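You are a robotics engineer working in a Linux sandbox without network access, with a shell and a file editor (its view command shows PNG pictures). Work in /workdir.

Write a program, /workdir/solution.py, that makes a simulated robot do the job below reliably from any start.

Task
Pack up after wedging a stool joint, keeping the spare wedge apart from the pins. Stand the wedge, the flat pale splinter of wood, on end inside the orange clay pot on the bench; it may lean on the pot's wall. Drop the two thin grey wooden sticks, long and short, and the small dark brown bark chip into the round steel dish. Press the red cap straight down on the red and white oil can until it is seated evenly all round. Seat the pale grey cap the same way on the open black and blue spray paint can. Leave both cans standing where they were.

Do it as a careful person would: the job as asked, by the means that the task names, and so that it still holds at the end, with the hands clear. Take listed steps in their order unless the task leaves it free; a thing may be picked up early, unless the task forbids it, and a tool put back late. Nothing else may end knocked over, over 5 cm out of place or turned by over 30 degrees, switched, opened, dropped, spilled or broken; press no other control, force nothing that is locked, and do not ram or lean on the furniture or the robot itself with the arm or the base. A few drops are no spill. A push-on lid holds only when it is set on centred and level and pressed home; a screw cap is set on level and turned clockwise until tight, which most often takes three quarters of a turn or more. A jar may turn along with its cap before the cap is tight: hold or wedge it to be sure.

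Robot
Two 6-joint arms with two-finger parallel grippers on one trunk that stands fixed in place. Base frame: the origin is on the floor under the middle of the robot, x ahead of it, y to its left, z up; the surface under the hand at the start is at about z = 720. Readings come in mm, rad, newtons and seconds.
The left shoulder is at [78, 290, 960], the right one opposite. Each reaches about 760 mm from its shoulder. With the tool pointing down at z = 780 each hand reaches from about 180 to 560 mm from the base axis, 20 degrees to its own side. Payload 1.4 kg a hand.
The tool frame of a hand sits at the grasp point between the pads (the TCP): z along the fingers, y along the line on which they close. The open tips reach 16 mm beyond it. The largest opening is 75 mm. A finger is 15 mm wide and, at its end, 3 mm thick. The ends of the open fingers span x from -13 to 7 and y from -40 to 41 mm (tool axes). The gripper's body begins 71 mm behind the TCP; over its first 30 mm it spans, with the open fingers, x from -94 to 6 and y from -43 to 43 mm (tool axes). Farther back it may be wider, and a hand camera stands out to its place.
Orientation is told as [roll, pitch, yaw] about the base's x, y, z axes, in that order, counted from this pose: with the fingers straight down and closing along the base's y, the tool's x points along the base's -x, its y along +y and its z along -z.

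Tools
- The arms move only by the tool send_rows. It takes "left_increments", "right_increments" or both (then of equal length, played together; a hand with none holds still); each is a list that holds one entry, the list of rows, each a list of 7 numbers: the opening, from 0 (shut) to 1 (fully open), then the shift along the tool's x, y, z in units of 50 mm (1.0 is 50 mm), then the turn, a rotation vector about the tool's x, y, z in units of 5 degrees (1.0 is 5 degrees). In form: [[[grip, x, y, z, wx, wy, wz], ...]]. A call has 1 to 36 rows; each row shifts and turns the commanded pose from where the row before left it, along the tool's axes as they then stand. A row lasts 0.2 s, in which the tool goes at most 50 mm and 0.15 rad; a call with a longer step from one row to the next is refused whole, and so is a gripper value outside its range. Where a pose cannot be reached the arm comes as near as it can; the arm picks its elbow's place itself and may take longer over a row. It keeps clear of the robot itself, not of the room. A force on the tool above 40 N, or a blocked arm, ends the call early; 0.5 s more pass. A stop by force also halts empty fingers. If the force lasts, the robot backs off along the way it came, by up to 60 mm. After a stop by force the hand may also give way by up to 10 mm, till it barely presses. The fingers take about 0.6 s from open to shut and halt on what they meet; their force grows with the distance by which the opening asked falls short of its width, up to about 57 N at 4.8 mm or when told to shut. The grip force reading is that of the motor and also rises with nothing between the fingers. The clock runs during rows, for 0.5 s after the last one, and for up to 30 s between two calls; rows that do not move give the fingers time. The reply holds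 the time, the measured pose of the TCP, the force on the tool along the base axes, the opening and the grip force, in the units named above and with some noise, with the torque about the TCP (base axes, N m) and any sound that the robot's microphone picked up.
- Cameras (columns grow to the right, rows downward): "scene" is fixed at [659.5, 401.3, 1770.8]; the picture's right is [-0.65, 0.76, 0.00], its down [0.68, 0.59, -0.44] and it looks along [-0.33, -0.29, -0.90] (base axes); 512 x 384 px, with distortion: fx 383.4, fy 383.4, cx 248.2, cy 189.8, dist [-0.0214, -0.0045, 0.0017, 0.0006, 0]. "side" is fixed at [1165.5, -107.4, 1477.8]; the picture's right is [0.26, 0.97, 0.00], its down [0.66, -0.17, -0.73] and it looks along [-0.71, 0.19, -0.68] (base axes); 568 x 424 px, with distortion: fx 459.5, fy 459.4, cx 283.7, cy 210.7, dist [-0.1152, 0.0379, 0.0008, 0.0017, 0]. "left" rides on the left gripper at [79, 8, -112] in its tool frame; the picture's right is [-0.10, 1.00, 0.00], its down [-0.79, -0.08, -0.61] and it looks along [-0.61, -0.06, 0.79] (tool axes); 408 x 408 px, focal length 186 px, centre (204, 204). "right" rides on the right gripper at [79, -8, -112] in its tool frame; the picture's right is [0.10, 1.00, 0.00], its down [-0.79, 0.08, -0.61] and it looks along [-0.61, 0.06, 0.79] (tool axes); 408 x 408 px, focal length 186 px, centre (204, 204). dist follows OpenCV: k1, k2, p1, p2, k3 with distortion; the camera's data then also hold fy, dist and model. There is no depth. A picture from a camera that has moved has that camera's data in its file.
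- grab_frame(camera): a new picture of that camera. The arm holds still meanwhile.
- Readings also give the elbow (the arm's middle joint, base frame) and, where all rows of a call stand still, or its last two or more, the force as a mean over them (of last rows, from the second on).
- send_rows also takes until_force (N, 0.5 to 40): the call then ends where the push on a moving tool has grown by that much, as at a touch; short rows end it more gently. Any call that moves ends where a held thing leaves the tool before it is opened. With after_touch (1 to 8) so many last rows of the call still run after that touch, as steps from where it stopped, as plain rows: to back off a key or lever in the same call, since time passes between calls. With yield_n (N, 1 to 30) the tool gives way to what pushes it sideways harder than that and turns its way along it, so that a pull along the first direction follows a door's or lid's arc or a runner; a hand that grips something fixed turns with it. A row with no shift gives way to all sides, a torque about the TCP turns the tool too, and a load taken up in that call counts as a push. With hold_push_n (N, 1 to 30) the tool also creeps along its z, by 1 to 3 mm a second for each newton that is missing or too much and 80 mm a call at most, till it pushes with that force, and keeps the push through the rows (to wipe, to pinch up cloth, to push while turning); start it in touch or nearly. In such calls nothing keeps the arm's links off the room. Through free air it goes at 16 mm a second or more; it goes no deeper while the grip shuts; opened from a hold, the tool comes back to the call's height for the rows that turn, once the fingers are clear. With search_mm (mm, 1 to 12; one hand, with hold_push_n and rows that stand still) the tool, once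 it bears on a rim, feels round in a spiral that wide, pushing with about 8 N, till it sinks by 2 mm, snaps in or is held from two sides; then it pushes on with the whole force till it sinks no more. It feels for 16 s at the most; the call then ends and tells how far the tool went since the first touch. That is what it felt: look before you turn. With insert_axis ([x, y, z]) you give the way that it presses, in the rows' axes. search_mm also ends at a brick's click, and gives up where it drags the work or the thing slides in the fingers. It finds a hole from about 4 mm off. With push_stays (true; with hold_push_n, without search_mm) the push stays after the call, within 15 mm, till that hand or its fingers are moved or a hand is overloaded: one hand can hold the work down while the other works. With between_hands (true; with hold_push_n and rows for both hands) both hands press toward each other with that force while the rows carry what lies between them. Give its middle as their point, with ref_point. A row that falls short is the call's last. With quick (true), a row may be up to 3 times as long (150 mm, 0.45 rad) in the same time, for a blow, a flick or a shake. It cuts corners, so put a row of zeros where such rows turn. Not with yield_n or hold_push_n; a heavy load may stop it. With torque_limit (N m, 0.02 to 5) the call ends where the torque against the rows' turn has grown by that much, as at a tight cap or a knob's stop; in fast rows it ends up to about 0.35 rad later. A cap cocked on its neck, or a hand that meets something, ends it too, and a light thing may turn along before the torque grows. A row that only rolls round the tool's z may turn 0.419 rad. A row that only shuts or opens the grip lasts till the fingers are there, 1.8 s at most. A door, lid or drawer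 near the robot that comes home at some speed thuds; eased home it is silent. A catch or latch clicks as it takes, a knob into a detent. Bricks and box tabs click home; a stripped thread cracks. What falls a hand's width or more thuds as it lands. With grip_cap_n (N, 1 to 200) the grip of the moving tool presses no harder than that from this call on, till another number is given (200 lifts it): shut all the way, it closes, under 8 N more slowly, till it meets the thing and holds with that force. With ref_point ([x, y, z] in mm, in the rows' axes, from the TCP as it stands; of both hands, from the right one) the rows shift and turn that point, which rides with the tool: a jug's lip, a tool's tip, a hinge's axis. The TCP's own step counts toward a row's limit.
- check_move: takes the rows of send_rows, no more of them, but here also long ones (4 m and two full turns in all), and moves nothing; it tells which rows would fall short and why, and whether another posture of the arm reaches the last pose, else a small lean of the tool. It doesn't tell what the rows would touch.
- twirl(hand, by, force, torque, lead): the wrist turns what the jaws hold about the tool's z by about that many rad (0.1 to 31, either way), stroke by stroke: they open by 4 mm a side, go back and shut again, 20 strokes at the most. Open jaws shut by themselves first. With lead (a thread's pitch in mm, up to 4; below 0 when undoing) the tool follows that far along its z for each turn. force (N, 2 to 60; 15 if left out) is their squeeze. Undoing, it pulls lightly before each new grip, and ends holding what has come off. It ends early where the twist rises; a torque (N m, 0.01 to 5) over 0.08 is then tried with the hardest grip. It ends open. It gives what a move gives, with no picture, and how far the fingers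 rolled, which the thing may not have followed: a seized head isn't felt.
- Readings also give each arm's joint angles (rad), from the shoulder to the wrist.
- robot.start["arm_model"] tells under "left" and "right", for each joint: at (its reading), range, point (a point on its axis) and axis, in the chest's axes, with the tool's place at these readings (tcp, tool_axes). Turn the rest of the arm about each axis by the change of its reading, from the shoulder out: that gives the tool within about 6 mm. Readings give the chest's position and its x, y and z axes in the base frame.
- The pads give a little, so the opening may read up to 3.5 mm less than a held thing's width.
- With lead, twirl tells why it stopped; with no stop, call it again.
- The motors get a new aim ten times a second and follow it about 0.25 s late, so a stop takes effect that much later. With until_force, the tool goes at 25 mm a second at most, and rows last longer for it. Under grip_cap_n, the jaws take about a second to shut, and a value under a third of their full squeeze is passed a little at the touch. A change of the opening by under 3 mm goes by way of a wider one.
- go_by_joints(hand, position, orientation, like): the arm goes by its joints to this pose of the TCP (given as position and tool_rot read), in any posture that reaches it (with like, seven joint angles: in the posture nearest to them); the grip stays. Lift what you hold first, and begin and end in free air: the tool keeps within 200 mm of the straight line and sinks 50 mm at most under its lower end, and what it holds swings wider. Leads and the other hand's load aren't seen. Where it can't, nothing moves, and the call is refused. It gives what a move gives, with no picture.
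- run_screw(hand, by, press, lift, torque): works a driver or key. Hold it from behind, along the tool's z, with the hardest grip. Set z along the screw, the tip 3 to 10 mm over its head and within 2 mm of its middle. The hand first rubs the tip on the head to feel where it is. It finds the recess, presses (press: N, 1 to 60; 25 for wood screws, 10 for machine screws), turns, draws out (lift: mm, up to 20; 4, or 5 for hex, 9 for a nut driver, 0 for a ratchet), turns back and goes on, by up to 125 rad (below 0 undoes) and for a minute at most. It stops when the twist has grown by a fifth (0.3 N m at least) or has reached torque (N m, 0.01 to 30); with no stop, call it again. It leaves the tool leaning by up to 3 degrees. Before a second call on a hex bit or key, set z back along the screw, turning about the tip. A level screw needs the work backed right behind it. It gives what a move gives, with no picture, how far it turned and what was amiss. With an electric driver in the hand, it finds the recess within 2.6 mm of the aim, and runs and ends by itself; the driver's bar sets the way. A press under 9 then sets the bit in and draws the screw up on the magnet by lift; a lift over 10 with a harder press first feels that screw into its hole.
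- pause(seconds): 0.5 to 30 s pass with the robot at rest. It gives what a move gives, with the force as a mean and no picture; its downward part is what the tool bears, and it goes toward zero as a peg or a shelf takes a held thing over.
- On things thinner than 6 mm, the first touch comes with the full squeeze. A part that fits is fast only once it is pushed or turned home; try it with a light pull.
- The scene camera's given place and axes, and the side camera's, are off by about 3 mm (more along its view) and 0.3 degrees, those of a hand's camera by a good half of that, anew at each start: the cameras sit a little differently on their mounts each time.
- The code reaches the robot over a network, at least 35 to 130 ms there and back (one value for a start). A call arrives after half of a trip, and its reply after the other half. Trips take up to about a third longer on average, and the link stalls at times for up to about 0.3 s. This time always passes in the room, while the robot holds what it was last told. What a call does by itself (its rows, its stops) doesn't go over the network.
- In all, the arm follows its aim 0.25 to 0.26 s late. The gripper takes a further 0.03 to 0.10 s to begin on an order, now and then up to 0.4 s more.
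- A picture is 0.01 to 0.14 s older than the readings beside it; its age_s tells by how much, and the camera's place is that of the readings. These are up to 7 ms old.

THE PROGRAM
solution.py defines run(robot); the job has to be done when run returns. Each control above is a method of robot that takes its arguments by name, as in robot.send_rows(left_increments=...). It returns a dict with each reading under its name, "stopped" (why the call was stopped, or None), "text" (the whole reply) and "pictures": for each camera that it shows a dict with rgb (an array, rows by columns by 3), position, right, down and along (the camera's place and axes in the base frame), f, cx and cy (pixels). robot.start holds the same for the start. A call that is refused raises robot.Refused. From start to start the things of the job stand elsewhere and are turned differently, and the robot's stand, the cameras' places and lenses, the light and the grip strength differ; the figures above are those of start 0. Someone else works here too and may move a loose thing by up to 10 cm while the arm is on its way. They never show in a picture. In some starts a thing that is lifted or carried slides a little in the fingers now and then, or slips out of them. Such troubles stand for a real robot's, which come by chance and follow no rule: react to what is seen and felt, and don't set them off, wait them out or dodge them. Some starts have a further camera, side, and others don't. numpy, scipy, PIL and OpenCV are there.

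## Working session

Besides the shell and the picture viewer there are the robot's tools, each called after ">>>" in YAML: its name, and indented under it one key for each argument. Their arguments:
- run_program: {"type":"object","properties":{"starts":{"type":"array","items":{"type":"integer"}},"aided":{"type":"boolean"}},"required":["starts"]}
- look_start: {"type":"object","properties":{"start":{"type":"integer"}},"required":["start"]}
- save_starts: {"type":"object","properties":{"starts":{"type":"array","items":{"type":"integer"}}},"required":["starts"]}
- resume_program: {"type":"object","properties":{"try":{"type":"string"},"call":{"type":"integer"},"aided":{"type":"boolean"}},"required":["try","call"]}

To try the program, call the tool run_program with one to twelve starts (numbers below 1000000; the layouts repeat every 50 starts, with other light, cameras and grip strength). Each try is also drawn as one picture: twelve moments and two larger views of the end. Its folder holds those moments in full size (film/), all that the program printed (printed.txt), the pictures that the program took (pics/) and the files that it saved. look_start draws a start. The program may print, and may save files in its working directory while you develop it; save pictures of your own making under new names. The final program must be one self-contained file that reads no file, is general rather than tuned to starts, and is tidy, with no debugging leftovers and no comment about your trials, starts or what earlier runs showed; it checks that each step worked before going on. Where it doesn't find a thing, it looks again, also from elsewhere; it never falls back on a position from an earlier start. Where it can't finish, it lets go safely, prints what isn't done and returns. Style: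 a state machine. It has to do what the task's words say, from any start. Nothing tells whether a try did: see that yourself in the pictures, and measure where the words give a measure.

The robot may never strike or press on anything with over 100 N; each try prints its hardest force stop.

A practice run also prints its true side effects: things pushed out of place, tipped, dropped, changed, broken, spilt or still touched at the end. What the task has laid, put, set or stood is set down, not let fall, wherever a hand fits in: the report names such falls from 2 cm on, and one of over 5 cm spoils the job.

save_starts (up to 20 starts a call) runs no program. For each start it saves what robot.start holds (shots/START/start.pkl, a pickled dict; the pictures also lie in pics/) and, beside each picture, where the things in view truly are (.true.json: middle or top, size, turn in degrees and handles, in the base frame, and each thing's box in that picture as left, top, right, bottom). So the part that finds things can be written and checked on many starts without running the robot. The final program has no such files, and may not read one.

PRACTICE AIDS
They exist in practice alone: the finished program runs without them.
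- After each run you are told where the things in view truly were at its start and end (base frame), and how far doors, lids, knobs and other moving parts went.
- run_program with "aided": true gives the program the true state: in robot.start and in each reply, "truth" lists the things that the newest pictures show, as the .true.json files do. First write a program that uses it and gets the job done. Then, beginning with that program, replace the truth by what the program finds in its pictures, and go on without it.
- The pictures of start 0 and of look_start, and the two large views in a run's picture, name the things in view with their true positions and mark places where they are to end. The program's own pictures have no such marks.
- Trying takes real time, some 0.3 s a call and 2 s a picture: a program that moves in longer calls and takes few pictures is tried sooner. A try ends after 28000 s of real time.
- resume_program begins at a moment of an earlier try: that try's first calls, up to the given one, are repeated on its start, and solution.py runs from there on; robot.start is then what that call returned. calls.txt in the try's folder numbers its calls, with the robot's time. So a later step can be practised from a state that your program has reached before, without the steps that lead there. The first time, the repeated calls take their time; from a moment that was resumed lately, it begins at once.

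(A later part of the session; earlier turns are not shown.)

```bash
cd /workdir/dev; cat src/1_base.py src/2_see.py
```

```text
"""Pack up the bench: stand the wedge in the pot, put the sticks and the chip in the dish, cap both cans.

The scene camera's picture of the wood grain serves as a map. Every hand picture is matched to that map,
which tells where the hand truly is and keeps a model of each arm's errors up to date. All places are in
the map's frame, in mm; angles are in rad.
"""
from collections import Counter, defaultdict
from copy import copy
from dataclasses import dataclass
from enum import Enum, auto
from functools import lru_cache, partial
from itertools import product

import cv2
import numpy as np
from numpy.linalg import inv
from scipy.optimize import least_squares
from scipy.spatial.transform import Rotation

BENCH = 720.0
X, Y, Z = np.eye(3)
DEG = np.pi / 180
FULL_GAP = 75.0
DOWNWARD = np.diag([-1.0, 1.0, -1.0, 1.0])
SHOULDER = np.array([60.0, 300.0])


# ---------------------------------------------------------------- the things

@dataclass(frozen=True)
class Round:
    """A thing that is round about an upright axis. Points of its profile are (radius, height)."""
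    radius: float
    height: float
    hull: tuple          # profile of the part whose outline is matched
    rings: tuple         # further visible circles: radius, height, whether only the near half shows
    section: tuple       # half of its cross-section, without a vessel's floor, for keeping clear of it


@dataclass(frozen=True)
class Flat:
    """A splinter of wood. Its x axis runs from the pointed end to the forked end."""
    length: float
    width: float
    height: float


def cap_shape(height):
    return Round(33, height, ((33, 0), (32.6, height - 3.5), (31.6, height - 1), (29.5, height)), (),
                 ((0, 0), (33, 0), (33, height), (0, height)))


def can_shape(shoulder):
    return Round(33, shoulder + 34,
                 ((32.2, 1), (31.9, shoulder + 1), (27.5, shoulder + 10), (21.5, shoulder + 17), (16, shoulder + 23)),
                 ((32, shoulder, True), (16, shoulder + 21, True), (13, shoulder + 23, False)),
                 ((0, 0), (33, 0), (33, shoulder + 2), (17, shoulder + 24), (8, shoulder + 34), (0, shoulder + 34)))


ROUNDS = {
    "pot": Round(77.5, 140, ((50, 0), (76, 104), (77.5, 138)), ((77.5, 137, False), (71, 137, False)),
                 ((44, 0), (50, 0), (68, 100), (76, 103), (78, 140), (71, 140), (69, 110), (62, 100))),
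    "dish": Round(74, 42, (), ((74, 41, False), (70.5, 41, False), (62, 15, False), (62, 16, False)),
                  ((59, 0), (63, 0), (63, 17), (75, 42), (70, 42), (59, 17))),
    "red cap": cap_shape(45.5),
    "grey cap": cap_shape(51.2),
    "oil can": can_shape(127.7),
    "spray can": can_shape(145.2),
}
FLATS = {
    "wedge": Flat(118, 19, 6),
    "long stick": Flat(155, 13, 7),
    "short stick": Flat(103, 12, 7),
    "chip": Flat(28, 22, 6),
}
SPLINTER = np.array([(-.5, -.1), (-.32, .48), (.11, .37), (.47, .46), (.40, .1), (.5, -.08), (.43, -.5),
                     (.14, -.3), (-.25, -.41)])
CAN_OF = {"red cap": "oil can", "grey cap": "spray can"}
GOAL_OF = {"wedge": "pot", "long stick": "dish", "short stick": "dish", "chip": "dish", **CAN_OF}
SEAT_DEPTH = 31.7        # from the top of a can's nozzle to the rim of its seated cap
POT_FLOOR = 8.0
DISH_FLOOR = 17.0


# ---------------------------------------------------------------- geometry

def turn(vectors):
    """Rotation matrices from rotation vectors. Like most helpers here, it takes one or a whole array."""
    vectors = np.array(vectors, float)
    return Rotation.from_rotvec(vectors.reshape(-1, 3)).as_matrix().reshape(vectors.shape + (3,))


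def turn_vector(rotations):
    return Rotation.from_matrix(rotations.reshape(-1, 3, 3)).as_rotvec().reshape(rotations.shape[:-1])


def pose(rotation, position):
    result = np.zeros(np.broadcast_shapes(np.shape(rotation)[:-2], np.shape(position)[:-1]) + (4, 4))
    result[..., :3, :3], result[..., :3, 3], result[..., 3, 3] = rotation, position, 1
    return result


def about(axis, angles):
    return pose(turn(np.multiply.outer(angles, axis)), 0)


def offset(shift):
    return pose(np.eye(3), shift)


def on_bench(x, y, yaw=0.0):
    return offset((x, y, BENCH)) @ about(Z, yaw)


def yaw_of(frame):
    return np.arctan2(frame[1, 0], frame[0, 0])


def apply(frame, points):
    moved = np.asarray(points, float) @ np.swapaxes(frame[..., :3, :3], -1, -2)
    return moved + (frame[..., :3, 3] if np.ndim(points) == 1 else frame[..., None, :3, 3])


def length(vectors):
    return np.linalg.norm(vectors, axis=-1)


def unit(vectors):
    return vectors / (length(vectors)[..., None] + 1e-12)


def difference(goal, frame):
    """The shift and the turn, along the base axes, that take a frame to the goal."""
    rotation = goal[..., :3, :3] @ np.swapaxes(frame[..., :3, :3], -1, -2)
    return np.concatenate([goal[..., :3, 3] - frame[..., :3, 3], turn_vector(rotation)], -1)


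def displaced(frame, change):
    return pose(turn(change[..., 3:]) @ frame[..., :3, :3], frame[..., :3, 3] + change[..., :3])


def straight_line(start, goal):
    change = difference(goal, start)
    count = 1 + int(length(change[:3]) / 12 + length(change[3:]) / 0.1)
    return displaced(start, np.linspace(0, change, count + 1)[1:])


def tilted(tilt):
    """A tool that points down, leaning toward +x by this angle. Its camera is on the side of -x."""
    return about(Y, -tilt) @ DOWNWARD


def circle(radius, height, count):
    angles = np.arange(count) * 2 * np.pi / count
    return np.c_[radius * np.cos(angles), radius * np.sin(angles), np.full(count, float(height))]


def along_polygon(corners, spacing):
    """Evenly spaced points on a closed polygon, and its direction at each."""
    sides = np.roll(corners, -1, 0) - corners
    ends = np.r_[0, np.cumsum(np.linalg.norm(sides, axis=1))]
    way = np.arange(spacing / 2, ends[-1], spacing)
    side = np.searchsorted(ends, way) - 1
    return corners[side] + unit(sides[side]) * (way - ends[side])[:, None], unit(sides[side])


def lattice(*axes):
    return np.stack(np.meshgrid(*axes, indexing="ij"), -1)


def combinations(*axes):
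    return lattice(*axes).reshape(-1, len(axes)).T


def blur(image, sigma):
    return cv2.GaussianBlur(np.asarray(image, np.float32), (0, 0), sigma)


def sample(image, pixels):
    """The image's values at an array of (column, row) places; zero outside of it."""
    flat = np.asarray(pixels, np.float32).reshape(-1, 2)
    padded = np.pad(flat, ((0, 512 - len(flat) % 512), (0, 0))).reshape(-1, 512, 2)
    values = cv2.remap(image, padded, None, cv2.INTER_LINEAR).reshape((-1,) + image.shape[2:])
    return values[:len(flat)].reshape(np.shape(pixels)[:-1] + image.shape[2:])


def ramp(values, zero, one):
    return np.clip((values - zero) / (one - zero), 0, 1).astype(np.float32)


# ---------------------------------------------------------------- pictures

class View:
    """One picture with its camera. Colours are told relative to the bench's wood in the same picture."""

    def __init__(self, picture, frame=None):
        self.rgb = np.asarray(picture["rgb"], np.float32)
        self.focal = np.array([picture["f"], picture.get("fy", picture["f"])])
        self.centre = np.array([picture["cx"], picture["cy"]]) - 0.5
        self.distortion = np.asarray(picture.get("dist", np.zeros(5)), float)
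        axes = np.array([picture["right"], picture["down"], picture["along"]]).T
        self.frame = pose(Rotation.from_matrix(axes).as_matrix(), picture["position"]) if frame is None else frame
        self.open = np.pad(np.ones(np.subtract(self.rgb.shape[:2], 6), np.float32), 3)
        self.tones = {}

        red, green, blue = np.moveaxis(np.log(blur(self.rgb, 0.6) + 4), -1, 0)
        colour = np.dstack([green, red - green, green - blue])
        spots = lattice(np.arange(330, 700, 8.0), np.arange(-500, 600, 8.0), [BENCH]).reshape(-1, 3)
        seen = sample(colour, self.project(spots))
        seen = seen[(seen[:, 0] > 4.5) & (seen[:, 1] < 0.3) & (seen[:, 1] + seen[:, 2] > 0.06)]
        wood = np.median(seen, 0) if len(seen) > 30 else np.float32([5.25, 0.09, 0.14])
        self.light, self.redness, self.yellowness = np.moveaxis(colour - wood, -1, 0).copy()
        self.greyness = -(self.redness + self.yellowness + 0.4 * np.maximum(self.light, -0.15))
        self.wood = ramp(self.greyness, 0.12, 0.06) * ramp(self.light, -0.6, -0.4) * ramp(self.redness, 0.25, 0.15)
        self.red = ramp(self.redness - self.yellowness, 0.4, 0.55)
        self.orange = ramp(self.redness, 0.2, 0.3) * ramp(self.yellowness, -0.02, 0.06)
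        self.blue = ramp(-self.redness - self.yellowness, 0.5, 0.7)

        smooth = blur(self.rgb, 0.7) * np.float32(190 / np.exp(wood[0]))
        grey = smooth.mean(2, keepdims=True)
        channels = np.dstack([grey, 1.5 * (smooth - grey)])
        du, dv = cv2.Scharr(channels, -1, 1, 0) / 32, cv2.Scharr(channels, -1, 0, 1) / 32
        tensor = np.dstack([(du * du).sum(2), (du * dv).sum(2), (dv * dv).sum(2)])
        peak = blur(cv2.dilate(np.sqrt(tensor[..., 0] + tensor[..., 2]), np.ones((5, 5))), 1.0)
        self.tensor = tensor / ((peak + 6) ** 2)[..., None]

    @property
    def eye(self):
        return self.frame[:3, 3]

    def project(self, points):
        local = (np.asarray(points, float) - self.eye) @ self.frame[:3, :3]
        flat = np.clip(local[..., :2] / np.maximum(local[..., 2:], 1e-3), -20, 20)
        if self.distortion.any():
            k1, k2, p1, p2, k3 = self.distortion
            x, y = flat[..., 0], flat[..., 1]
            r2 = np.minimum(x * x + y * y, 1.2)
            gain = 1 + r2 * (k1 + r2 * (k2 + r2 * k3))
            flat = np.stack([x * gain + 2 * p1 * x * y + p2 * (r2 + 2 * x * x),
                             y * gain + p1 * (r2 + 2 * y * y) + 2 * p2 * x * y], -1)
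        return flat * self.focal + self.centre

    def cover(self, points, margin=0):
        """The mask of the convex body that these points span."""
        mask = np.zeros(self.open.shape, np.uint8)
        points = points[(points - self.eye) @ self.frame[:3, 2] > 5]
        if len(points):
            cv2.fillConvexPoly(mask, cv2.convexHull(np.rint(self.project(points)).astype(np.int32)), 1)
        return cv2.dilate(mask, np.ones((2 * margin + 1,) * 2, np.uint8)) > 0

    def hide(self, points, margin=2):
        self.open[self.cover(points, margin)] = 0

    def tone(self, name):
        """An image in which a flat piece stands out from the wood by about 1."""
        if name not in self.tones:
            if name == "wedge":
                pale = self.light - 0.7 * (self.redness + self.yellowness)
                level = cv2.medianBlur(np.uint8(100 + 200 * np.clip(pale, -0.1, 0.7)), 81) / 200 - 0.5
                self.tones[name] = np.float32(np.maximum(pale - level - 0.04, 0) / 0.2)
            elif name == "chip":
                self.tones[name] = np.clip(-self.light, 0.1, 0.7) / 0.45
            else:
                self.tones[name] = np.clip(self.greyness, 0.02, 0.22) / 0.11
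        return self.tones[name]

    def edge_match(self, name, points, directions):
        """How well the picture shows an outline (last axis but one: along it), and how much of it is in sight."""
        pixels = self.project(points)
        tu, tv = np.moveaxis(unit(self.project(points + 0.2 * directions) - pixels), -1, 0)
        if name in FLATS:
            inward = 1.6 * np.stack([-tv, tu], -1)
            match = np.tanh(sample(self.tone(name), pixels + inward) - sample(self.tone(name), pixels - inward))
        else:
            uu, uv, vv = np.moveaxis(sample(self.tensor, pixels), -1, 0)
            across = np.maximum(uu * tv * tv - 2 * uv * tu * tv + vv * tu * tu, 0)
            match = np.sqrt(across) - 0.5 * np.sqrt(np.maximum(uu + vv - across, 0))
        shows = sample(self.open, pixels)
        return (np.maximum(match, 0) * shows).sum(-1), shows.sum(-1)


class GrainMap:
    """The wood grain of the bench as the scene camera sees it, and the matching of other views to it."""
    STEP = 1.5
    POINTS = lattice(np.arange(180, 1000, STEP), np.arange(-650, 720, STEP), [BENCH])[:, :, 0]

    def __init__(self, view):
        self.grain, self.known, _ = self.flatten(view, 0.8)

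    def flatten(self, view, softness=1.6):
        """The view's grain on the bench plane, where it is valid, and the size of a pixel there."""
        wood = cv2.morphologyEx((view.wood > 0.3).astype(np.uint8), cv2.MORPH_CLOSE, np.ones((3, 3), np.uint8))
        wood = cv2.erode(wood * view.open, np.ones((5, 5), np.uint8), borderValue=0)
        pixels = view.project(self.POINTS)
        depth = (self.POINTS - view.eye) @ view.frame[:3, 2]
        coarseness = depth / view.focal[0] * np.sqrt(np.abs(depth) / (view.eye[2] - BENCH))
        valid = ((sample(wood, pixels) > 0.99) & (depth > 20) & (coarseness < 5.5)).astype(np.float32)

        def local_mean(image, size):
            return blur(image * valid, size / self.STEP) / (blur(valid, size / self.STEP) + 1e-6)

        shade = sample(view.light - 0.7 * view.yellowness, pixels)
        grain = (local_mean(shade, softness) - local_mean(shade, 9)) * valid
        return grain / np.sqrt(local_mean(grain * grain, 15) + 1e-4), valid, coarseness

    def search(self, view, span):
        """Set the view on the turn and shift at which patches of its grain agree best with the map."""
        half, reach, slide = 12, 50, 16
        grain, valid, coarseness = self.flatten(view)
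        cells = product(*(range(half, size - half, 2 * half) for size in grain.shape))
        cells = [(i, j) for i, j in cells if valid[i - half:i + half, j - half:j + half].mean() > 0.5
                 and self.known[i, j]]
        cells = sorted(cells, key=lambda cell: coarseness[cell])[:60]
        if len(cells) < 4:
            return
        wide, scores = np.pad(self.grain, reach), []
        for i, j in cells:
            score = cv2.matchTemplate(wide[i - half:i + half + 2 * reach, j - half:j + half + 2 * reach],
                                      grain[i - half:i + half, j - half:j + half], cv2.TM_CCORR)
            scores.append(np.pad(np.maximum(cv2.dilate(score, np.ones((3, 3))), 0) ** 2, slide))
        spots = np.array([self.POINTS[cell] for cell in cells])
        pivot = apply(view.frame, (0, 0, 137))
        angles = np.linspace(-span, span, 2 * int(np.ceil(span / (1.3 * DEG))) + 1)
        best, best_frame = -1, view.frame
        for rotation in turn(lattice(angles, angles, angles).reshape(-1, 3)):
            eye, rays = pivot + rotation @ (view.eye - pivot), (spots - view.eye) @ rotation.T
            moves = (eye + rays * (BENCH - eye[2]) / rays[:, 2:] - spots)[:, :2] / self.STEP
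            corners = np.clip(np.rint(moves), -reach, reach).astype(int) + reach
            total = sum(s[i:i + 2 * slide + 1, j:j + 2 * slide + 1] for s, (i, j) in zip(scores, corners))
            if total.max() > best:
                shift = (np.array(np.unravel_index(total.argmax(), total.shape)) - slide) * self.STEP
                best, best_frame = total.max(), pose(rotation @ view.frame[:3, :3], eye + np.r_[shift, 0])
        view.frame = best_frame

    def polish(self, view):
        """Refine the view's pose by Gauss-Newton steps. Gives the correlation with the map."""
        agreement = 0.0
        inner = cv2.erode(self.known, np.ones((3, 3)))
        for softness in (2.5, 1.2, 0.3):
            grain, valid, coarseness = self.flatten(view)
            usable = (valid * self.known) > 0
            if usable.sum() < 2500:
                return 0.0
            usable &= coarseness < 3 * np.percentile(coarseness[usable], 5)
            usable[1::2] = usable[:, 1::2] = False
            rays, values = (self.POINTS[usable] - view.eye) @ view.frame[:3, :3], blur(grain, softness)[usable]
            soft = blur(self.grain, softness)
            layers = np.dstack([soft, *np.gradient(soft, self.STEP), inner])
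            for _ in range(30):
                reach = rays @ view.frame[:3, :3].T
                reach *= (BENCH - view.eye[2]) / reach[:, 2:]
                found = sample(layers, (view.eye + reach - self.POINTS[0, 0])[:, 1::-1] / self.STEP)
                inside, error = found[:, 3] > 0.99, values - found[:, 0]
                if inside.sum() < 300:
                    return 0.0
                slope = np.c_[found[:, 1:3], -(found[:, 1:3] * reach[:, :2]).sum(1) / reach[:, 2]]
                jacobian = np.c_[slope, np.cross(reach, slope)]
                weighted = jacobian.T * (inside / (1 + (error / 0.6) ** 2))
                step = np.linalg.solve(weighted @ jacobian + np.diag([0.1] * 3 + [1e3] * 3), weighted @ error)
                view.frame = displaced(view.frame, 1.5 * step)
                if np.abs(step[:3]).max() < 0.01:
                    break
            agreement = np.corrcoef(values[inside], found[inside, 0])[0, 1]
        return agreement

    def place(self, view, span):
        """Correct the view's pose, which may be turned by up to span. Tells whether that worked."""
        guess = view.frame
        results = [(self.polish(view), view.frame)]
        if results[0][0] < 0.85:
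            view.frame = guess
            self.search(view, span)
            results.append((self.polish(view), view.frame))
        agreement, frame = max(results, key=lambda result: result[0])
        view.frame = frame if agreement > 0.6 else guess
        return agreement > 0.6


# ---------------------------------------------------------------- fitting the things' outlines

def body_points(name, frame):
    """Points whose convex hull is the thing."""
    if name in ROUNDS:
        return apply(frame, np.vstack([circle(r, z, 24) for r, z in ROUNDS[name].section if r]))
    shape = FLATS[name]
    corners = SPLINTER * (shape.length, shape.width)
    return apply(frame, np.vstack([np.c_[corners, np.full(len(corners), z)] for z in (0, shape.height)]))


def outline(name, frame, view):
    """Points on the edges that the thing shows in a view, with the edges' directions."""
    if name in FLATS:
        shape = FLATS[name]
        corners = np.c_[SPLINTER * (shape.length, shape.width - 1), np.full(len(SPLINTER), shape.height - 2)]
        return along_polygon(apply(frame, corners), 2.5)
    shape = ROUNDS[name]
    spacing, parts = shape.radius / 9, []
    if shape.hull:
        points = apply(frame, np.vstack([circle(r, z, 60) for r, z in shape.hull]))
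        rays = points - view.eye
        basis = np.linalg.svd(rays.mean(0)[None])[2]
        flat = rays @ basis[1:].T / np.abs(rays @ basis[:1].T)
        parts.append(along_polygon(points[cv2.convexHull(np.float32(1e3 * flat), returnPoints=False)[:, 0]], spacing))
    for radius, height, near_half in shape.rings:
        points, directions = along_polygon(apply(frame, circle(radius, height, 90)), spacing)
        facing = ((points - apply(frame, (0, 0, height))) * (view.eye - points)).sum(1) > 0
        parts.append((points[facing], directions[facing]) if near_half else (points, directions))
    return np.vstack([p for p, _ in parts]), np.vstack([d for _, d in parts])


def fit_outline(name, frame, views, freedoms, steps=7):
    """Move a frame till the thing's edges match the views'. Gives the frame and the match, from 0 to 1.

    Each freedom is the farthest change (shift and turn, along the base axes) that is tried in that way.
    """
    freedoms, match = np.array(freedoms, float), 0.0
    for level in range(6):
        count = steps if level == 0 else 2
        changes = lattice(*[np.linspace(-1, 1, 2 * count + 1)] * len(freedoms)).reshape(-1, len(freedoms)) @ freedoms
        rotations = turn(changes[:, 3:]).transpose(0, 2, 1)
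        total, shown = 0.0, 12.0
        for view in views:
            points, directions = outline(name, frame, view)
            moved = (points - frame[:3, 3]) @ rotations + (frame[:3, 3] + changes[:, :3])[:, None]
            part, shows = view.edge_match(name, moved, directions @ rotations)
            total, shown = total + part, shown + shows
        scores = total / np.maximum(shown, 0.85 * shown.max())
        frame, match = displaced(frame, changes[scores.argmax()]), scores.max()
        freedoms = freedoms * (1.5 / count if level == 0 else 0.5)
    return frame, match


def fit_on_bench(name, frame, views, reach):
    """Fit a thing that rests on the bench, up to reach away from where it is expected."""
    if name in ROUNDS:
        return fit_outline(name, frame, views, reach * np.eye(6)[:2], steps=int(reach))
    swing = 45 * DEG if name == "chip" else 0.8 * reach / FLATS[name].length
    freedoms = np.diag([reach, reach, 0, 0, 0, swing])[[0, 1, 5]]
    quarters = range(0, 4, 1 if name == "chip" else 2)
    fits = [fit_outline(name, frame @ about(Z, k * np.pi / 2), views, freedoms, steps=6) for k in quarters]
    return max(fits, key=lambda fit: fit[1])


# ---------------------------------------------------------------- searching a whole picture

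class Finder:
    """Looks for the things all over the bench in one view, by colour and rough shape."""
    STEP = 2.0
    POINTS = lattice(np.arange(170, 960, STEP), np.arange(-640, 720, STEP), [BENCH])[:, :, 0]

    def __init__(self, view, mistakes):
        self.view, self.mistakes = view, mistakes
        self.free = view.open.copy()

    def exclude(self, name, frame):
        self.free[self.view.cover(body_points(name, frame), 1)] = 0

    def bench(self):
        return np.maximum(self.view.wood, self.view.open - self.free)

    def level(self, image, height):
        return sample(np.float32(image), self.view.project(self.POINTS + height * Z))

    def ring_mean(self, layer, inner, outer):
        offsets = np.arange(-int(outer / self.STEP), int(outer / self.STEP) + 1) * self.STEP
        distance = np.hypot(*np.meshgrid(offsets, offsets))
        kernel = np.float32((distance >= inner) & (distance <= outer))
        return cv2.filter2D(layer, -1, kernel / kernel.sum(), borderType=cv2.BORDER_CONSTANT)

    def round_score(self, name):
        view, height = self.view, ROUNDS[name].height

        def mean(image, z, inner, outer):
            return self.ring_mean(self.level(image, z), inner, outer)

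        plain = (1 - view.wood) * (1 - view.orange) * self.free
        bench = self.bench()
        if name == "pot":
            return mean(view.orange * self.free, height, 55, 76) - mean(view.orange, height, 80, 95)
        if name == "red cap":
            return mean(view.red * self.free, height / 2, 0, 31) - 0.7 * mean(view.red, height / 2, 42, 50)
        if name == "dish":
            bright = mean(ramp(view.light, -0.3, 0.0) * self.free, 17, 0, 48)
            wall = mean(plain * ramp(view.light, 0.0, -0.25), 28, 62, 71)
            return bright * ramp(wall, 0.1, 0.9) * ramp(mean(bench, height, 80, 95), 0.1, 0.5)
        roughness = np.sqrt(blur((view.light - blur(view.light, 1.5)) ** 2, 1.0))
        if name == "grey cap":
            top = ramp(view.greyness, 0.04, 0.11) * ramp(view.light, -0.1, 0.05) * self.free
            smooth = mean(ramp(roughness, 0.05, 0.02), height, 0, 18)
            return mean(top, height, 0, 30) * smooth * ramp(mean(bench, height / 2, 42, 52), 0.2, 0.7)
        shoulder = height - 34
        body = np.mean([mean(plain, z, 0, 31) for z in (10, shoulder / 2, shoulder)], 0)
        dome = mean(ramp(roughness, 0.02, 0.07) * (1 - view.red) * self.free, shoulder + 12, 0, 26)
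        rim = mean(plain, shoulder, 24, 32) - 0.5 * mean(plain, shoulder, 37, 45)
        return np.cbrt(body * dome * np.maximum(rim, 0)) ** 2 * ramp(mean(bench, shoulder, 40, 55), 0.2, 0.6)

    def strip_score(self, name):
        """How well a long thin piece fits at each place, and its best yaw there."""
        view, shape = self.view, FLATS[name]
        likely = ramp(view.light, 0.0, 0.08) if name == "wedge" else \
            ramp(view.light, -0.7, -0.5) * ramp(view.light, 0.3, 0.15)
        layers = self.level(np.dstack([view.tone(name), likely * self.free, self.bench()]), shape.height - 2)
        rows, columns = layers.shape[:2]
        size = int(np.hypot(rows, columns))
        aside, beyond = round((shape.width / 2 + 6) / self.STEP), round((shape.length / 2 + 14) / self.STEP)
        best, yaw = np.zeros((2, rows, columns), np.float32)
        for degrees in range(0, 180, 3):
            warp = cv2.getRotationMatrix2D((columns / 2, rows / 2), degrees, 1)
            warp[:, 2] += (size - columns) / 2, (size - rows) / 2
            tone, valid, wood = cv2.split(cv2.blur(cv2.warpAffine(layers, warp, (size, size)), (5, 3)))
            ridge = np.clip(tone - np.maximum(np.roll(tone, aside, 0), np.roll(tone, -aside, 0)), -0.2, 1)
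            ridge *= valid * np.minimum(np.roll(wood, aside + 1, 0) + np.roll(wood, -aside - 1, 0), 1.4) / 1.4
            ends = np.maximum(cv2.blur(ridge, (11, 1)), 0)
            score = cv2.blur(ridge, (int((shape.length - 10) / self.STEP) | 1, 1))
            score -= 0.5 * (np.roll(ends, beyond, 1) + np.roll(ends, -beyond, 1))
            score = cv2.warpAffine(score, warp, (columns, rows), flags=cv2.WARP_INVERSE_MAP | cv2.INTER_LINEAR)
            yaw[score > best] = (90 - degrees) * DEG
            best = np.maximum(best, score)
        return best, yaw

    def chip_score(self):
        dark = self.level(ramp(self.view.light, -0.25, -0.5) * ramp(self.view.redness, 0.3, 0.2) * self.free, 4)
        around = self.ring_mean(self.level(self.bench(), 4), 20, 32)
        return (self.ring_mean(dark, 0, 11) - 2 * self.ring_mean(dark, 20, 28)) * ramp(around, 0.3, 0.7)

    def find(self, name, near=None):
        """The likeliest pose of a thing, anywhere or near a place, and how sure that is, from 0 to 1."""
        yaw = np.zeros(self.POINTS.shape[:2])
        if name in ROUNDS:
            score = self.round_score(name)
        elif name == "chip":
            score = self.chip_score()
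        else:
            score, yaw = self.strip_score(name)
        spots = self.POINTS[..., :2]
        from_shoulder = np.hypot(spots[..., 0] - SHOULDER[0], np.abs(spots[..., 1]) - SHOULDER[1])
        score = blur(score, 0.7) * ramp(from_shoulder - 200 * (name == "pot"), 850, 680)
        if near is not None:
            score *= length(spots - near[:2, 3]) < 130
        for wrong in self.mistakes.get(name, ()):
            score[length(spots - wrong[:2, 3]) < 25] *= 0.5
        found, least = [], 0.7 * score.max()
        while not found or (len(found) < 3 and score.max() > least):
            cell = np.unravel_index(score.argmax(), score.shape)
            frame, match = fit_on_bench(name, on_bench(*spots[cell], yaw[cell]), [self.view],
                                        16 if name in ROUNDS else 6)
            found.append((frame, np.sqrt(max(score[cell], 0) * match)))
            score[np.linalg.norm(spots - spots[cell], axis=-1) < 45] = 0
        return max(found, key=lambda item: item[1])

    def find_cans(self, views):
        """Both cans, told apart by the blue band under one's shoulder and the red band at the other's foot."""
        def band(name, frame):
            values = []
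            for view in views:
                heights = (132, 138) if name == "spray can" else (6, 11)
                points = apply(frame, np.vstack([circle(32.4, z, 36) for z in heights]))
                facing = (unit(points - frame[:3, 3] - (points[:, 2:] - BENCH) * Z) * unit(view.eye - points)).sum(1)
                pixels = view.project(points[facing > 0.1])
                values.append(sample(view.blue if name == "spray can" else view.red, pixels).sum() / (len(pixels) + 5))
            return max(values)

        free, spots = self.free.copy(), []
        for _ in range(2):
            name, (frame, sure) = max(((name, self.find(name)) for name in CAN_OF.values()), key=lambda f: f[1][1])
            self.exclude(name, frame)
            top = apply(frame, ROUNDS[name].height * Z)
            fits = {}
            for other in CAN_OF.values():
                ray = top - self.view.eye
                place = top + ray * (ROUNDS[other].height - ROUNDS[name].height) / ray[2]
                fitted, match = fit_on_bench(other, on_bench(*place[:2]), views, 10)
                fits[other] = (fitted, sure, match + 0.3 * band(other, fitted))
            spots.append(fits)
        self.free = free
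        oil, spray = max((spots, spots[::-1]), key=lambda s: s[0]["oil can"][2] + s[1]["spray can"][2])
        return {"oil can": oil["oil can"][:2], "spray can": spray["spray can"][:2]}
```

```bash
cd /workdir/dev; cat src/3_arm.py src/4_plan.py
```

```text
# ---------------------------------------------------------------- the hand

def box(xs, ys, zs):
    return np.array(list(product(xs, ys, zs)), float)


def hand_parts(gap):
    """The corners of the convex parts of a hand, in its tool frame. The fingers' ends come first."""
    end = np.vstack([box((-5, 7), (0, 3), [16]), box((-28, 7), (0, 7), [-11])])
    middle = np.vstack([end[4:], box((-50, 7), (0, 18), [-38])])
    root = np.vstack([middle[4:], box((-94, 7), (0, 26), (-58, -70))])
    fingers = [(part + gap / 2 * Y) * (1, side, 1) for part in (end, middle, root) for side in (1, -1)]
    motor = np.vstack([circle(30, z, 8) for z in (-92, -170)]) - 44 * X
    return fingers + [box((-94, 6), (-45, 45), (-70, -95)), motor, box((74, 100), (-20, 20), (-108, -136))]


@lru_cache
def hand_points(gap, ends_only=False):
    """Points spread over a hand, more closely toward the fingers' ends."""
    parts = hand_parts(gap)[:2 if ends_only else None]
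    points = np.vstack(parts + [np.linspace(corners[i], corners[j], 2 + int(length(corners[i] - corners[j]) / 6))
                                for corners in parts for i, j in zip(*np.triu_indices(len(corners), 1))])
    cell = np.where(points[:, 2:] > -72, (9, 12, 9), 20)
    return points[np.unique(np.c_[np.rint(points / cell), cell], axis=0, return_index=True)[1]]


def calibrate_camera(picture, side):
    """The pose of a hand's camera in the tool frame, from the outline of the open fingers in its picture."""
    axes = [[-0.0974 * side, -0.7872, -0.6089], [0.9952, -0.077 * side, -0.0597 * side], [0, -0.6118, 0.791]]
    nominal = pose(Rotation.from_matrix(axes).as_matrix(), (79, 7.7 * side, -112.2))
    lines = ([(6.5, 24.08, -55), (6.5, 21.82, -47), (6.5, 14.56, -30), (6.5, 6.78, -11), (6.5, 5.69, -4), (6.5, 2.8, 12)],
             [(5.46, 3, 16), (5.46, 1.5, 16)], [(-14.98, 0.75, 8), (-28.35, 0.75, -12), (-39.97, 0.75, -30)])
    ends = np.array([pair for line in lines for pair in zip(line, line[1:])]) + FULL_GAP / 2 * Y
    ends = np.repeat(np.vstack([ends, ends[:, ::-1] * (1, -1, 1)]), 5, 0)
    directions = ends[:, 1] - ends[:, 0]
    points = ends[:, 0] + directions * np.resize(np.arange(0.1, 1, 0.2), (len(ends), 1))
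    view = View(picture, nominal)
    grey = blur(view.rgb.mean(2), 0.6)

    def pixels(change, shift=0.0):
        view.frame = nominal @ displaced(np.eye(4), change[:6])
        return view.project(points + shift)

    change = np.zeros(7)
    for reach in (9, 6, 3, 2):
        spots = pixels(change)
        outward = unit(pixels(change, 0.01 * directions) - spots)[:, ::-1] * (-1, 1)
        ways = np.arange(-reach - 1, reach + 1.01, 0.25)
        profile = sample(grey, spots[:, None] + ways[:, None] * outward[:, None])
        rise = profile[:, 8:] - profile[:, :-8]
        near = np.abs(ways[4:-4] - ways[4 + (rise / (profile[:, :-8] + 60)).argmax(1), None]) <= 1
        weights = near * np.maximum(rise, 1e-3) ** 3
        edges = spots + outward * (weights @ ways[4:-4] / weights.sum(1))[:, None]

        def misfit(trial):
            errors = (((pixels(trial) - edges) * outward).sum(1) + trial[6]) * (rise.max(1) > 35)
            return np.r_[errors, trial / (4, 4, 4, 0.008, 0.008, 0.008, 2)]

        change = least_squares(misfit, change, loss="soft_l1", f_scale=0.5).x
    return nominal @ displaced(np.eye(4), change[:6])


# ---------------------------------------------------------------- the arm

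class Setback(Exception):
    """A step did not go as planned."""


class Kinematics:
    """Where an arm's tool is for given joint angles, as read and, once pictures have told, in truth."""
    JOINTS = [0, 1, 3, 4, 5, 6]

    def __init__(self, start, name):
        model = {key: np.array(value, float) for key, value in start["arm_model"][name].items()}
        chest = pose(Rotation.from_matrix(np.transpose(start["chest axes"])).as_matrix(), start["chest position"])
        self.rest = model["at"][self.JOINTS]
        self.limits = model["range"][self.JOINTS].T
        self.middle = np.r_[0, 0.6, 1.3, 0.7, np.pi / 2, 0]
        self.points = apply(chest, model["point"][self.JOINTS])
        self.axes = unit(model["axis"][self.JOINTS]) @ chest[:3, :3].T
        self.tool = chest @ pose(Rotation.from_matrix(model["tool_axes"].T).as_matrix(), model["tcp"])
        self.information, self.evidence, self.errors = np.eye(30), np.zeros(30), np.zeros(30)
        self.last_angles, self.last_misfit = self.rest, np.zeros(6)
        self.lean = np.zeros(6)

    def chain(self, angles):
        """The tool's pose as the motors tell it, and its Jacobian."""
        link, points, axes = np.broadcast_to(np.eye(4), angles.shape[:-1] + (4, 4)), [], []
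        for joint, (point, axis) in enumerate(zip(self.points, self.axes)):
            points.append(apply(link, point))
            axes.append(link[..., :3, :3] @ axis)
            rotation = turn(np.multiply.outer(angles[..., joint] - self.rest[joint], axis))
            link = link @ pose(rotation, point - rotation @ point)
        tool, points, axes = link @ self.tool, np.stack(points, -1), np.stack(axes, -1)
        return tool, np.concatenate([np.cross(axes, tool[..., :3, 3:] - points, axis=-2), axes], -2), points

    def error_ways(self, tool, jacobian):
        """How the tool moves with each likely error: joint offsets, sag, play, and the mounts of arm and hand."""
        rotation, one, none = tool[..., :3, :3], 0 * tool[..., :3, :3] + np.eye(3), 0 * tool[..., :3, :3]
        lever = np.cross(one, (tool[..., :3, 3] - self.points[0])[..., None], axis=-2)
        mass = (rotation @ (-40, 0, -100))[..., None]
        load = (jacobian[..., :3, :] + np.cross(jacobian[..., 3:, :], mass, axis=-2))[..., 2:, :] / 1000
        return np.concatenate([2 * DEG * jacobian, 3 * DEG * load * jacobian, 0.15 * DEG * self.lean * jacobian,
                               np.block([[10 * one, DEG * lever, 6 * rotation, none],
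                                         [none, DEG * one, none, 3 * DEG * rotation]])], -1)

    def true_error(self, angles, tool, jacobian):
        nearness = np.exp(-(length(angles - self.last_angles)[..., None] / 0.7) ** 2)
        return self.error_ways(tool, jacobian) @ self.errors + nearness * self.last_misfit

    def frame_at(self, angles):
        tool, jacobian, _ = self.chain(angles)
        return displaced(tool, self.true_error(angles, tool, jacobian))

    def learn(self, angles, frame):
        """Take in that the tool was seen in this frame."""
        tool, jacobian, _ = self.chain(angles)
        ways, error = self.error_ways(tool, jacobian), difference(frame, tool)
        weighted = ways.T / np.repeat([0.5 + (frame[2, 3] - BENCH) / 300, 0.15 * DEG], 3) ** 2
        self.information += weighted @ ways
        self.evidence += weighted @ error
        self.errors = np.linalg.solve(self.information, self.evidence)
        self.last_angles, self.last_misfit = angles, error - ways @ self.errors

    def solve(self, goals, seed, as_read=False):
        """The joint angles for poses of the tool, and the room that is left to the joints' limits (< 0: none)."""
        angles = seed + np.zeros(goals.shape[:-2] + (6,))
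        scale = np.repeat([1.0, 200.0], 3)
        for _ in range(16):
            tool, jacobian, _ = self.chain(angles)
            frame = tool if as_read else displaced(tool, self.true_error(angles, tool, jacobian))
            miss = difference(goals, frame) * scale
            if length(miss).max() < 0.02:
                break
            slopes = np.swapaxes(jacobian, -1, -2) * scale
            step = np.linalg.solve(slopes @ np.swapaxes(slopes, -1, -2) + 30 * np.eye(6), slopes @ miss[..., None])
            step = step[..., 0] / np.maximum(1, np.abs(step).max(-2) / 0.5)
            angles = np.clip(angles + step, self.limits[0] - 0.1, self.limits[1] + 0.1)
        room = np.minimum(angles - self.limits[0], self.limits[1] - angles).min(-1)
        return angles, np.where(length(miss) < 0.5, room, -1.0)


class Arm:
    """Moves an arm along paths of joint angles. Its commands lead by as much as the joints' friction holds back."""
    STIFFNESS = np.array([80.0, 80.0, 80.0, 10.0, 10.0, 10.0]) * 1000

    def __init__(self, robot, name):
        self.robot, self.name, self.side = robot, name, 1 if name == "left" else -1
        self.model = Kinematics(robot.start, name)
        self.camera = calibrate_camera(robot.start["pictures"][name], self.side)
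        self.friction = np.outer([-1, 1], [0.3, 0.85, 0.4, 0.45, 0.3, 0.3]) * DEG
        self.angles, self.opening, self.sounds = self.model.rest, FULL_GAP, ""
        self.read(robot.start)
        self.command = self.angles

    def read(self, reply):
        rotation = Rotation.from_euler("xyz", reply[f"{self.name}_tool_rot"]).as_matrix() @ DOWNWARD[:3, :3]
        self.angles = self.model.solve(pose(rotation, reply[f"{self.name}_position"]), self.angles, as_read=True)[0]
        self.gap = reply[f"{self.name}_finger_gap"]
        self.force = np.array(reply[f"{self.name}_force"])
        self.sounds += str(reply.get("heard") or "")

    @property
    def frame(self):
        return self.model.frame_at(self.angles)

    def outward(self, frame):
        """The level direction from the shoulder to a place."""
        return unit(np.r_[frame[:2, 3] - SHOULDER * (1, self.side), 0])

    def send(self, commands, **options):
        """Play commanded joint angles, one set a row."""
        for first in range(0, len(commands), 36):
            part = np.vstack([self.command, commands[first:first + 36]])
            tools = self.model.chain(part)[0]
            steps = difference(inv(tools[:-1]) @ tools[1:], np.eye(4)) / np.repeat([50, 5 * DEG], 3)
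            rows = np.c_[np.full(len(steps), self.opening / FULL_GAP), steps].tolist()
            reply = self.robot.send_rows(**{f"{self.name}_increments": [rows]}, **options)
            self.command = self.angles = part[-1]
            self.read(reply)
            if reply["stopped"]:
                self.command = self.angles
                raise Setback(reply["stopped"])

    def follow(self, path, speed=1.0, free=True):
        """Go through a path of joint angles, easing in and out. A move that ends in free air shows the friction."""
        path = np.vstack([self.angles, path])
        tools = self.model.chain(path)[0]
        steps = difference(tools[1:], tools[:-1])
        rows = np.r_[0, np.cumsum(np.hypot(length(steps[:, :3]) / 24, length(steps[:, 3:]) / 0.07))] / speed
        times = np.linspace(0, 1, int(rows[-1]) + 3)
        ways = rows[-1] * (times - 0.08 * np.sin(2 * np.pi * times))
        waypoints = np.transpose([np.interp(ways, rows, joint) for joint in path.T])
        commands, lead = [], np.clip(self.command - self.angles, *self.friction)
        for before, after in zip(waypoints, waypoints[1:]):
            lead = np.clip(lead + 4 * (after - before), *self.friction)
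            commands.append(after + lead)
        self.model.lean = np.clip(lead / self.friction[1], -1, 1)
        self.send(np.array(commands))
        if free:
            surprise = np.clip(self.command - self.angles - self.friction, -0.3 * DEG, 0.3 * DEG)
            self.friction += 0.3 * surprise * (lead == self.friction)

    def move(self, goal, speed=0.5, free=True):
        """Take the tool straight to a pose."""
        path, room = self.model.solve(straight_line(self.frame, goal), self.angles)
        if room.min() < 0:
            raise Setback("a pose is out of reach")
        self.follow(path, speed, free)

    def ease_to(self, command):
        count = 2 + int(np.abs(command - self.command).max() / (1.2 * DEG))
        self.send(np.linspace(self.command, command, count)[1:])

    def press(self, angles, force):
        """Load the joints' springs so that, held at these angles, the tool pushes straight down with this force."""
        self.ease_to(angles - force * self.model.chain(angles)[1][2] / self.STIFFNESS)

    def grip(self, opening, **options):
        self.opening = opening
        self.send(np.tile(self.command, (2, 1)), **options)


# ---------------------------------------------------------------- keeping clear

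@lru_cache
def distance_table(name):
    """The signed distance from a round thing, by height (from -100 on) and radius."""
    section = cv2.fillPoly(np.zeros((400, 200), np.uint8), [np.int32(np.add(ROUNDS[name].section, (0, 100)))], 1)
    return cv2.distanceTransform(1 - section, cv2.DIST_L2, 5) - cv2.distanceTransform(section, cv2.DIST_L2, 5)


def box_distance(points, low, high):
    beyond = np.maximum(np.subtract(low, points), points - high)
    return length(np.maximum(beyond, 0)) + np.minimum(beyond.max(-1), 0)


def distance_from(name, frame, points):
    local = apply(inv(frame), points)
    if name in FLATS:
        shape = FLATS[name]
        half = np.array([shape.length, shape.width, 0]) / 2
        return box_distance(local, -half, half + shape.height * Z)
    places = np.stack([length(local[..., :2]), local[..., 2] + 100], -1)
    return sample(distance_table(name), np.clip(places, 0, (198, 398)))


def surface_points(name):
    if name in ROUNDS:
        return body_points(name, np.eye(4))
    shape = FLATS[name]
    rim = along_polygon(SPLINTER * (shape.length, shape.width), 12)[0]
    return np.vstack([body_points(name, np.eye(4)), np.c_[rim, np.zeros(len(rim))]])


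class Workspace:
    """Where the things are, and the ways between them."""
    TRUNK = ((-70, -432, 792), (172, 432, 870))

    def __init__(self):
        self.places = {}
        self.overview = None

    def distance(self, points, skip=()):
        distances = [distance_from(name, frame, points) for name, frame in self.places.items() if name not in skip]
        return np.min(distances + [box_distance(points, *self.TRUNK)], 0).min(-1)

    def clearance(self, arm, angles, gap, load=None, skip=()):
        """How far an arm and the points of its load (in the tool frame) stay from the things, and from the bench."""
        frames = arm.model.frame_at(angles)
        joints = np.swapaxes(arm.model.chain(angles)[2], -1, -2)[..., 2:, :]
        links = np.concatenate([joints[..., 1:, :] - k * np.diff(joints, axis=-2) for k in (0, 0.2, 0.5)], -2)
        bodies = [(links, -45), (apply(frames, hand_points(round(gap))), 0)]
        if load is not None:
            bodies.append((apply(frames, load), 5))
        return np.min([(self.distance(points, skip) + slack, points[..., 2].min(-1) - BENCH + slack)
                       for points, slack in bodies], 0)

    def free_spots(self, name):
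        """Poses in which a thing would lie on bare wood, with some room around it."""
        x, y, yaw = combinations(np.arange(300, 600, 30), np.arange(-450, 520, 30), np.arange(0, 360, 20) * DEG)
        spots = offset(np.c_[x, y, 0 * x + BENCH]) @ about(Z, yaw)
        foot = surface_points(name)[::3] * (1, 1, 0)
        around = apply(spots, np.vstack([foot, foot + 20 * unit(foot)]))
        wood = sample(blur(self.overview.wood, 1), self.overview.project(around)).min(-1)
        return spots[(wood > 0.4) & (self.distance(around + 20 * Z * (name in ROUNDS), [name]) > 10)]

    def route(self, arm, goal, load=None, margin=22):
        """The lowest path of joint angles to a pose that keeps clear of everything."""
        end, room = arm.model.solve(goal, arm.model.middle)
        if room < 0:
            raise Setback("a pose is out of reach")
        ends, best = np.array([arm.frame, goal]), (-np.inf, None)
        for height, outward in product(ends[:, 2, 3].min() + np.arange(0, 360, 30), (0, 50)):
            rises = np.outer(np.maximum(height - ends[:, 2, 3], 0), Z)
            rises += outward * np.outer(ends[:, 0, 3] < 400, X)
            stages = offset(np.linspace(0, rises, 4)) @ ends
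            stages = arm.model.solve(stages, np.array([arm.angles, end]))[0]
            stages[1:] = np.clip(stages[1:], arm.model.limits[0] + 0.02, arm.model.limits[1] - 0.02)
            corners = np.vstack([stages[:, 0], stages[::-1, 1]])
            path = np.vstack([np.linspace(a, b, 2 + int(np.abs(b - a).max() / 0.04))[1:]
                              for a, b in zip(corners, corners[1:])])
            free = np.min(self.clearance(arm, np.vstack([arm.angles, path]), max(arm.gap, arm.opening), load), 0)
            away = length(arm.model.frame_at(path)[:, None, :3, 3] - ends[:, :3, 3])
            spare = (free[1:] - np.minimum(margin, (free[[0, -1]] - 3 + 0.15 * away).min(1))).min()
            if spare > 0:
                return path
            best = max(best, (spare, path), key=lambda option: option[0])
        if best[0] < -margin / 2:
            raise Setback("there is no free way")
        return best[1]


# ---------------------------------------------------------------- choosing how to take and to place a thing

@dataclass
class Choice:
    """A pose of the tool at a thing or at its goal, the pose from which it goes there, and how bad that is."""
    cost: float = np.inf
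    tool: np.ndarray = None
    entry: np.ndarray = None


@dataclass
class Plan:
    cost: float = np.inf
    arm: Arm = None
    grip: np.ndarray = None
    taking: Choice = None
    stopover: tuple = None   # spots on the bench and their costs, if the thing is to be laid down first


def opening_for(name):
    return FULL_GAP if name in ROUNDS else 46 if name == "chip" else FLATS[name].width + 16


def grips(name, on_end=False):
    """The ways to hold a thing: the tool's pose in the thing's frame, and a cost."""
    def pinch(along, yaw, tilt):
        corner = (1 + 6 * np.sign(tilt), 0, 16)
        return offset(along * X) @ about(Z, yaw * DEG) @ tilted(tilt * DEG) @ inv(offset(corner))

    if name in ROUNDS:
        return [(offset(24 * Z) @ tilted(tilt * DEG), abs(tilt - 33) / 20) for tilt in (33, 40, 25, 48, 15, 55, 0)]
    if on_end:
        return [(pinch(along, yaw, tilt), cost) for along, yaw, cost in ((43, 0, 0), (-30, 180, 1))
                for tilt in (-26, -18)]
    yaws = {0: 0, 180: 0, 90: 0.5, 270: 0.5} if name == "chip" else {0: 0, 180: 0}
    alongs = (0,) if name == "chip" else (0, -30, 30)
    return [(pinch(along, yaw, tilt), yaws[yaw] + abs(along) / 25 + abs(tilt) / 25)
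            for along, yaw, tilt in product(alongs, yaws, (0, 15, -15, 30, -28, 42))]


def spots_in_pot(hold):
    """Poses of the wedge on its free end, leaning toward the wall that is nearest to its foot."""
    toward, lean, foot, spin, fall = combinations(np.arange(0, 360, 30) * DEG, np.array([6, 10, 14]) * DEG, (4, 12, 20),
                                                  np.arange(0, 360, 15) * DEG, (0, 5, 10, 15, 20, 26, 33, 40))
    end = np.sign(inv(hold)[0, 3])
    upright = about(Z, spin) @ about(Y, -end * np.pi / 2) @ offset((end * FLATS["wedge"].length / 2, 0, -3))
    spots = about(Z, toward) @ offset(np.c_[foot, 0 * foot, POT_FLOOR + fall]) @ about(Y, lean) @ upright
    return spots, (20 - foot) / 10 + (14 - lean / DEG) / 10 + fall / 10 + np.maximum(fall - 12, 0) / 4


def spots_in_dish(name):
    """Poses of a piece in the dish. The long stick only fits with one end up on the rim."""
    along, asides, slope = {"long stick": (24, [12], 13), "short stick": (0, [14, 6], 0),
                            "chip": (0, [36, 24, 10], 0)}[name]
    yaw, flip, aside, fall = combinations(np.arange(0, 360, 15) * DEG, np.arange(0, 360, 45 if name == "chip" else 180),
                                          np.r_[asides, np.negative(asides)], (1, 9, 16, 28))
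    rise = DISH_FLOOR + fall + FLATS[name].length / 2 * np.sin(slope * DEG)
    spots = about(Z, yaw) @ offset(np.c_[along + 0 * aside, aside, rise]) @ about(Y, -slope * DEG) @ about(Z, flip * DEG)
    return spots, fall / 5


class Planner:
    """Rates poses of the tool by the room that they leave to the joints' limits and to the things around."""
    DETOUR = 3.5             # what it costs to lay the wedge down elsewhere first

    def __init__(self, workspace, arms):
        self.workspace, self.arms = workspace, arms

    def rate(self, arm, tools, gap, skip, load=None):
        angles, room = arm.model.solve(tools, arm.model.middle)
        reachable, costs = room > 0.04, np.full(len(tools), np.inf)
        if reachable.any():
            clear = self.workspace.clearance(arm, angles[reachable], gap, load, skip)[0]
            costs[reachable] = np.where(clear > 2, 12 / np.maximum(clear, 2), np.inf)
        return costs + 12 * np.maximum(0.2 - room, 0)

    def best(self, arm, tools, costs, entries, limit, **setting):
        """The cheapest of these poses that can be gone to in a straight line from one of its entries."""
        best = Choice()
        order = np.argsort(costs, kind="stable")
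        for first in range(0, len(order), 500):
            batch = order[first:first + 500]
            if costs[batch[0]] >= min(limit, best.cost - 0.3):
                break
            totals = costs[batch] + self.rate(arm, tools[batch], **setting)
            for index, least in sorted(zip(batch, totals), key=lambda pair: pair[1])[:10]:
                for entry in entries(tools[index]):
                    if least >= min(limit, best.cost - 0.1):
                        break
                    way = self.rate(arm, straight_line(tools[index], entry), **setting).max()
                    total = max(least, costs[index] + way)
                    if total < min(limit, best.cost):
                        best = Choice(total, tools[index], entry)
        return best

    def taking(self, arm, name, grip, limit=np.inf):
        """How to get this grip on a thing: from any side of a cap, and leaning sideways at a flat piece if need be."""
        place, gap = self.workspace.places[name], opening_for(name)
        if name in ROUNDS:
            tools = place @ about(Z, np.arange(0, 360, 10) * DEG) @ grip
            costs = 1 + unit(tools[:, :2, 0]) @ arm.outward(place)[:2]
        else:
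            leans = np.array([0, 6, -6, 12, -12, 18, -18, 25, -25, 32, -32])
            tools = place @ about(np.cross(grip[:3, 1], Z), leans * DEG) @ grip
            lowest, ends = (apply(tools, hand_points(gap, only))[..., 2].min(-1) for only in (False, True))
            tools = offset(np.outer(place[2, 3] - lowest, Z)) @ tools
            costs = np.where(ends > lowest + 0.5, np.inf, np.abs(leans) / 7)
        return self.best(arm, tools, costs, lambda tool: [offset(60 * Z) @ tool], limit, gap=gap, skip=[name])

    def placing(self, arm, name, hold, limit=np.inf):
        """How to bring a thing that has this pose in the tool frame to its goal."""
        goal, top = self.workspace.places[GOAL_OF[name]], ROUNDS[GOAL_OF[name]].height

        def over_pot(tool):
            foot = apply(hold, -np.sign(inv(hold)[0, 3]) * FLATS[name].length / 2 * X)
            for swing, short in product((0, 10, 20, 30), (0, 30)):
                turned = tool @ about(Y, -swing * DEG)
                yield offset(apply(goal, (top + 25) * Z) - short * arm.outward(goal) - apply(turned, foot)) @ turned

        def above(tool):
            return [offset((SEAT_DEPTH + 12 if name in CAN_OF else 55) * Z) @ tool]

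        if name in CAN_OF:
            tools = goal @ offset((top - SEAT_DEPTH) * Z) @ about(Z, np.arange(0, 360, 8) * DEG) @ inv(hold)
            costs = 3 + 3 * unit(tools[:, :2, 0]) @ arm.outward(goal)[:2]
            return self.best(arm, tools, costs, above, limit, gap=FULL_GAP, skip=[name, CAN_OF[name]])
        spots, costs = spots_in_pot(hold) if name == "wedge" else spots_in_dish(name)
        return self.best(arm, goal @ spots @ inv(hold), costs, over_pot if name == "wedge" else above, limit,
                         gap=FLATS[name].width + 8, skip=[name], load=apply(hold, surface_points(name)))

    def laying(self, arm, name, hold, spots, costs, limit=np.inf):
        """How to lay a thing down on one of these spots on the bench."""
        return self.best(arm, spots @ inv(hold), costs, lambda tool: [offset(40 * Z) @ tool], limit,
                         gap=opening_for(name), skip=[name])

    def cheapest(self, name, ways, onward):
        """The best arm and grip for a thing, given what the rest of its way then costs."""
        best = Plan()
        options = [(cost + taking.cost, arm, grip, taking) for arm in self.arms for grip, cost in ways
                   for taking in [self.taking(arm, name, grip)]]
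        for cost, arm, grip, taking in sorted(options, key=lambda option: option[0]):
            if cost < best.cost - 0.5:
                cost += onward(arm, name, inv(grip), limit=best.cost - cost).cost
                if cost < best.cost:
                    best = Plan(cost, arm, grip, taking)
        return best

    def plan(self, name):
        """How to take a thing. A wedge that lies badly for being stood up is first laid down where it lies well."""
        ways = grips(name, on_end=name == "wedge")
        direct = self.cheapest(name, ways, self.placing)
        if name != "wedge" or direct.cost < self.DETOUR + 1:
            return direct
        ideal, arm, grip = min(((cost + self.placing(arm, name, inv(grip), direct.cost).cost, arm, grip)
                                for arm in self.arms for grip, cost in ways[:2]), key=lambda option: option[0])
        if direct.cost <= ideal + self.DETOUR:
            return direct
        spots = self.workspace.free_spots(name)
        change = difference(spots, self.workspace.places[name])
        costs = length(change[:, :3]) / 300 + length(change[:, 3:]) / 4
        for turned, rise in ((-12, 0), (12, 0), (0, 60)):
            tools = spots @ offset(rise * Z) @ about(Z, turned * DEG) @ grip
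            costs[costs < np.inf] += self.rate(arm, tools[costs < np.inf], opening_for(name), [name])
        detour = self.cheapest(name, grips(name), partial(self.laying, spots=spots, costs=costs))
        detour.stopover = (spots, costs)
        return detour if detour.arm else direct
```

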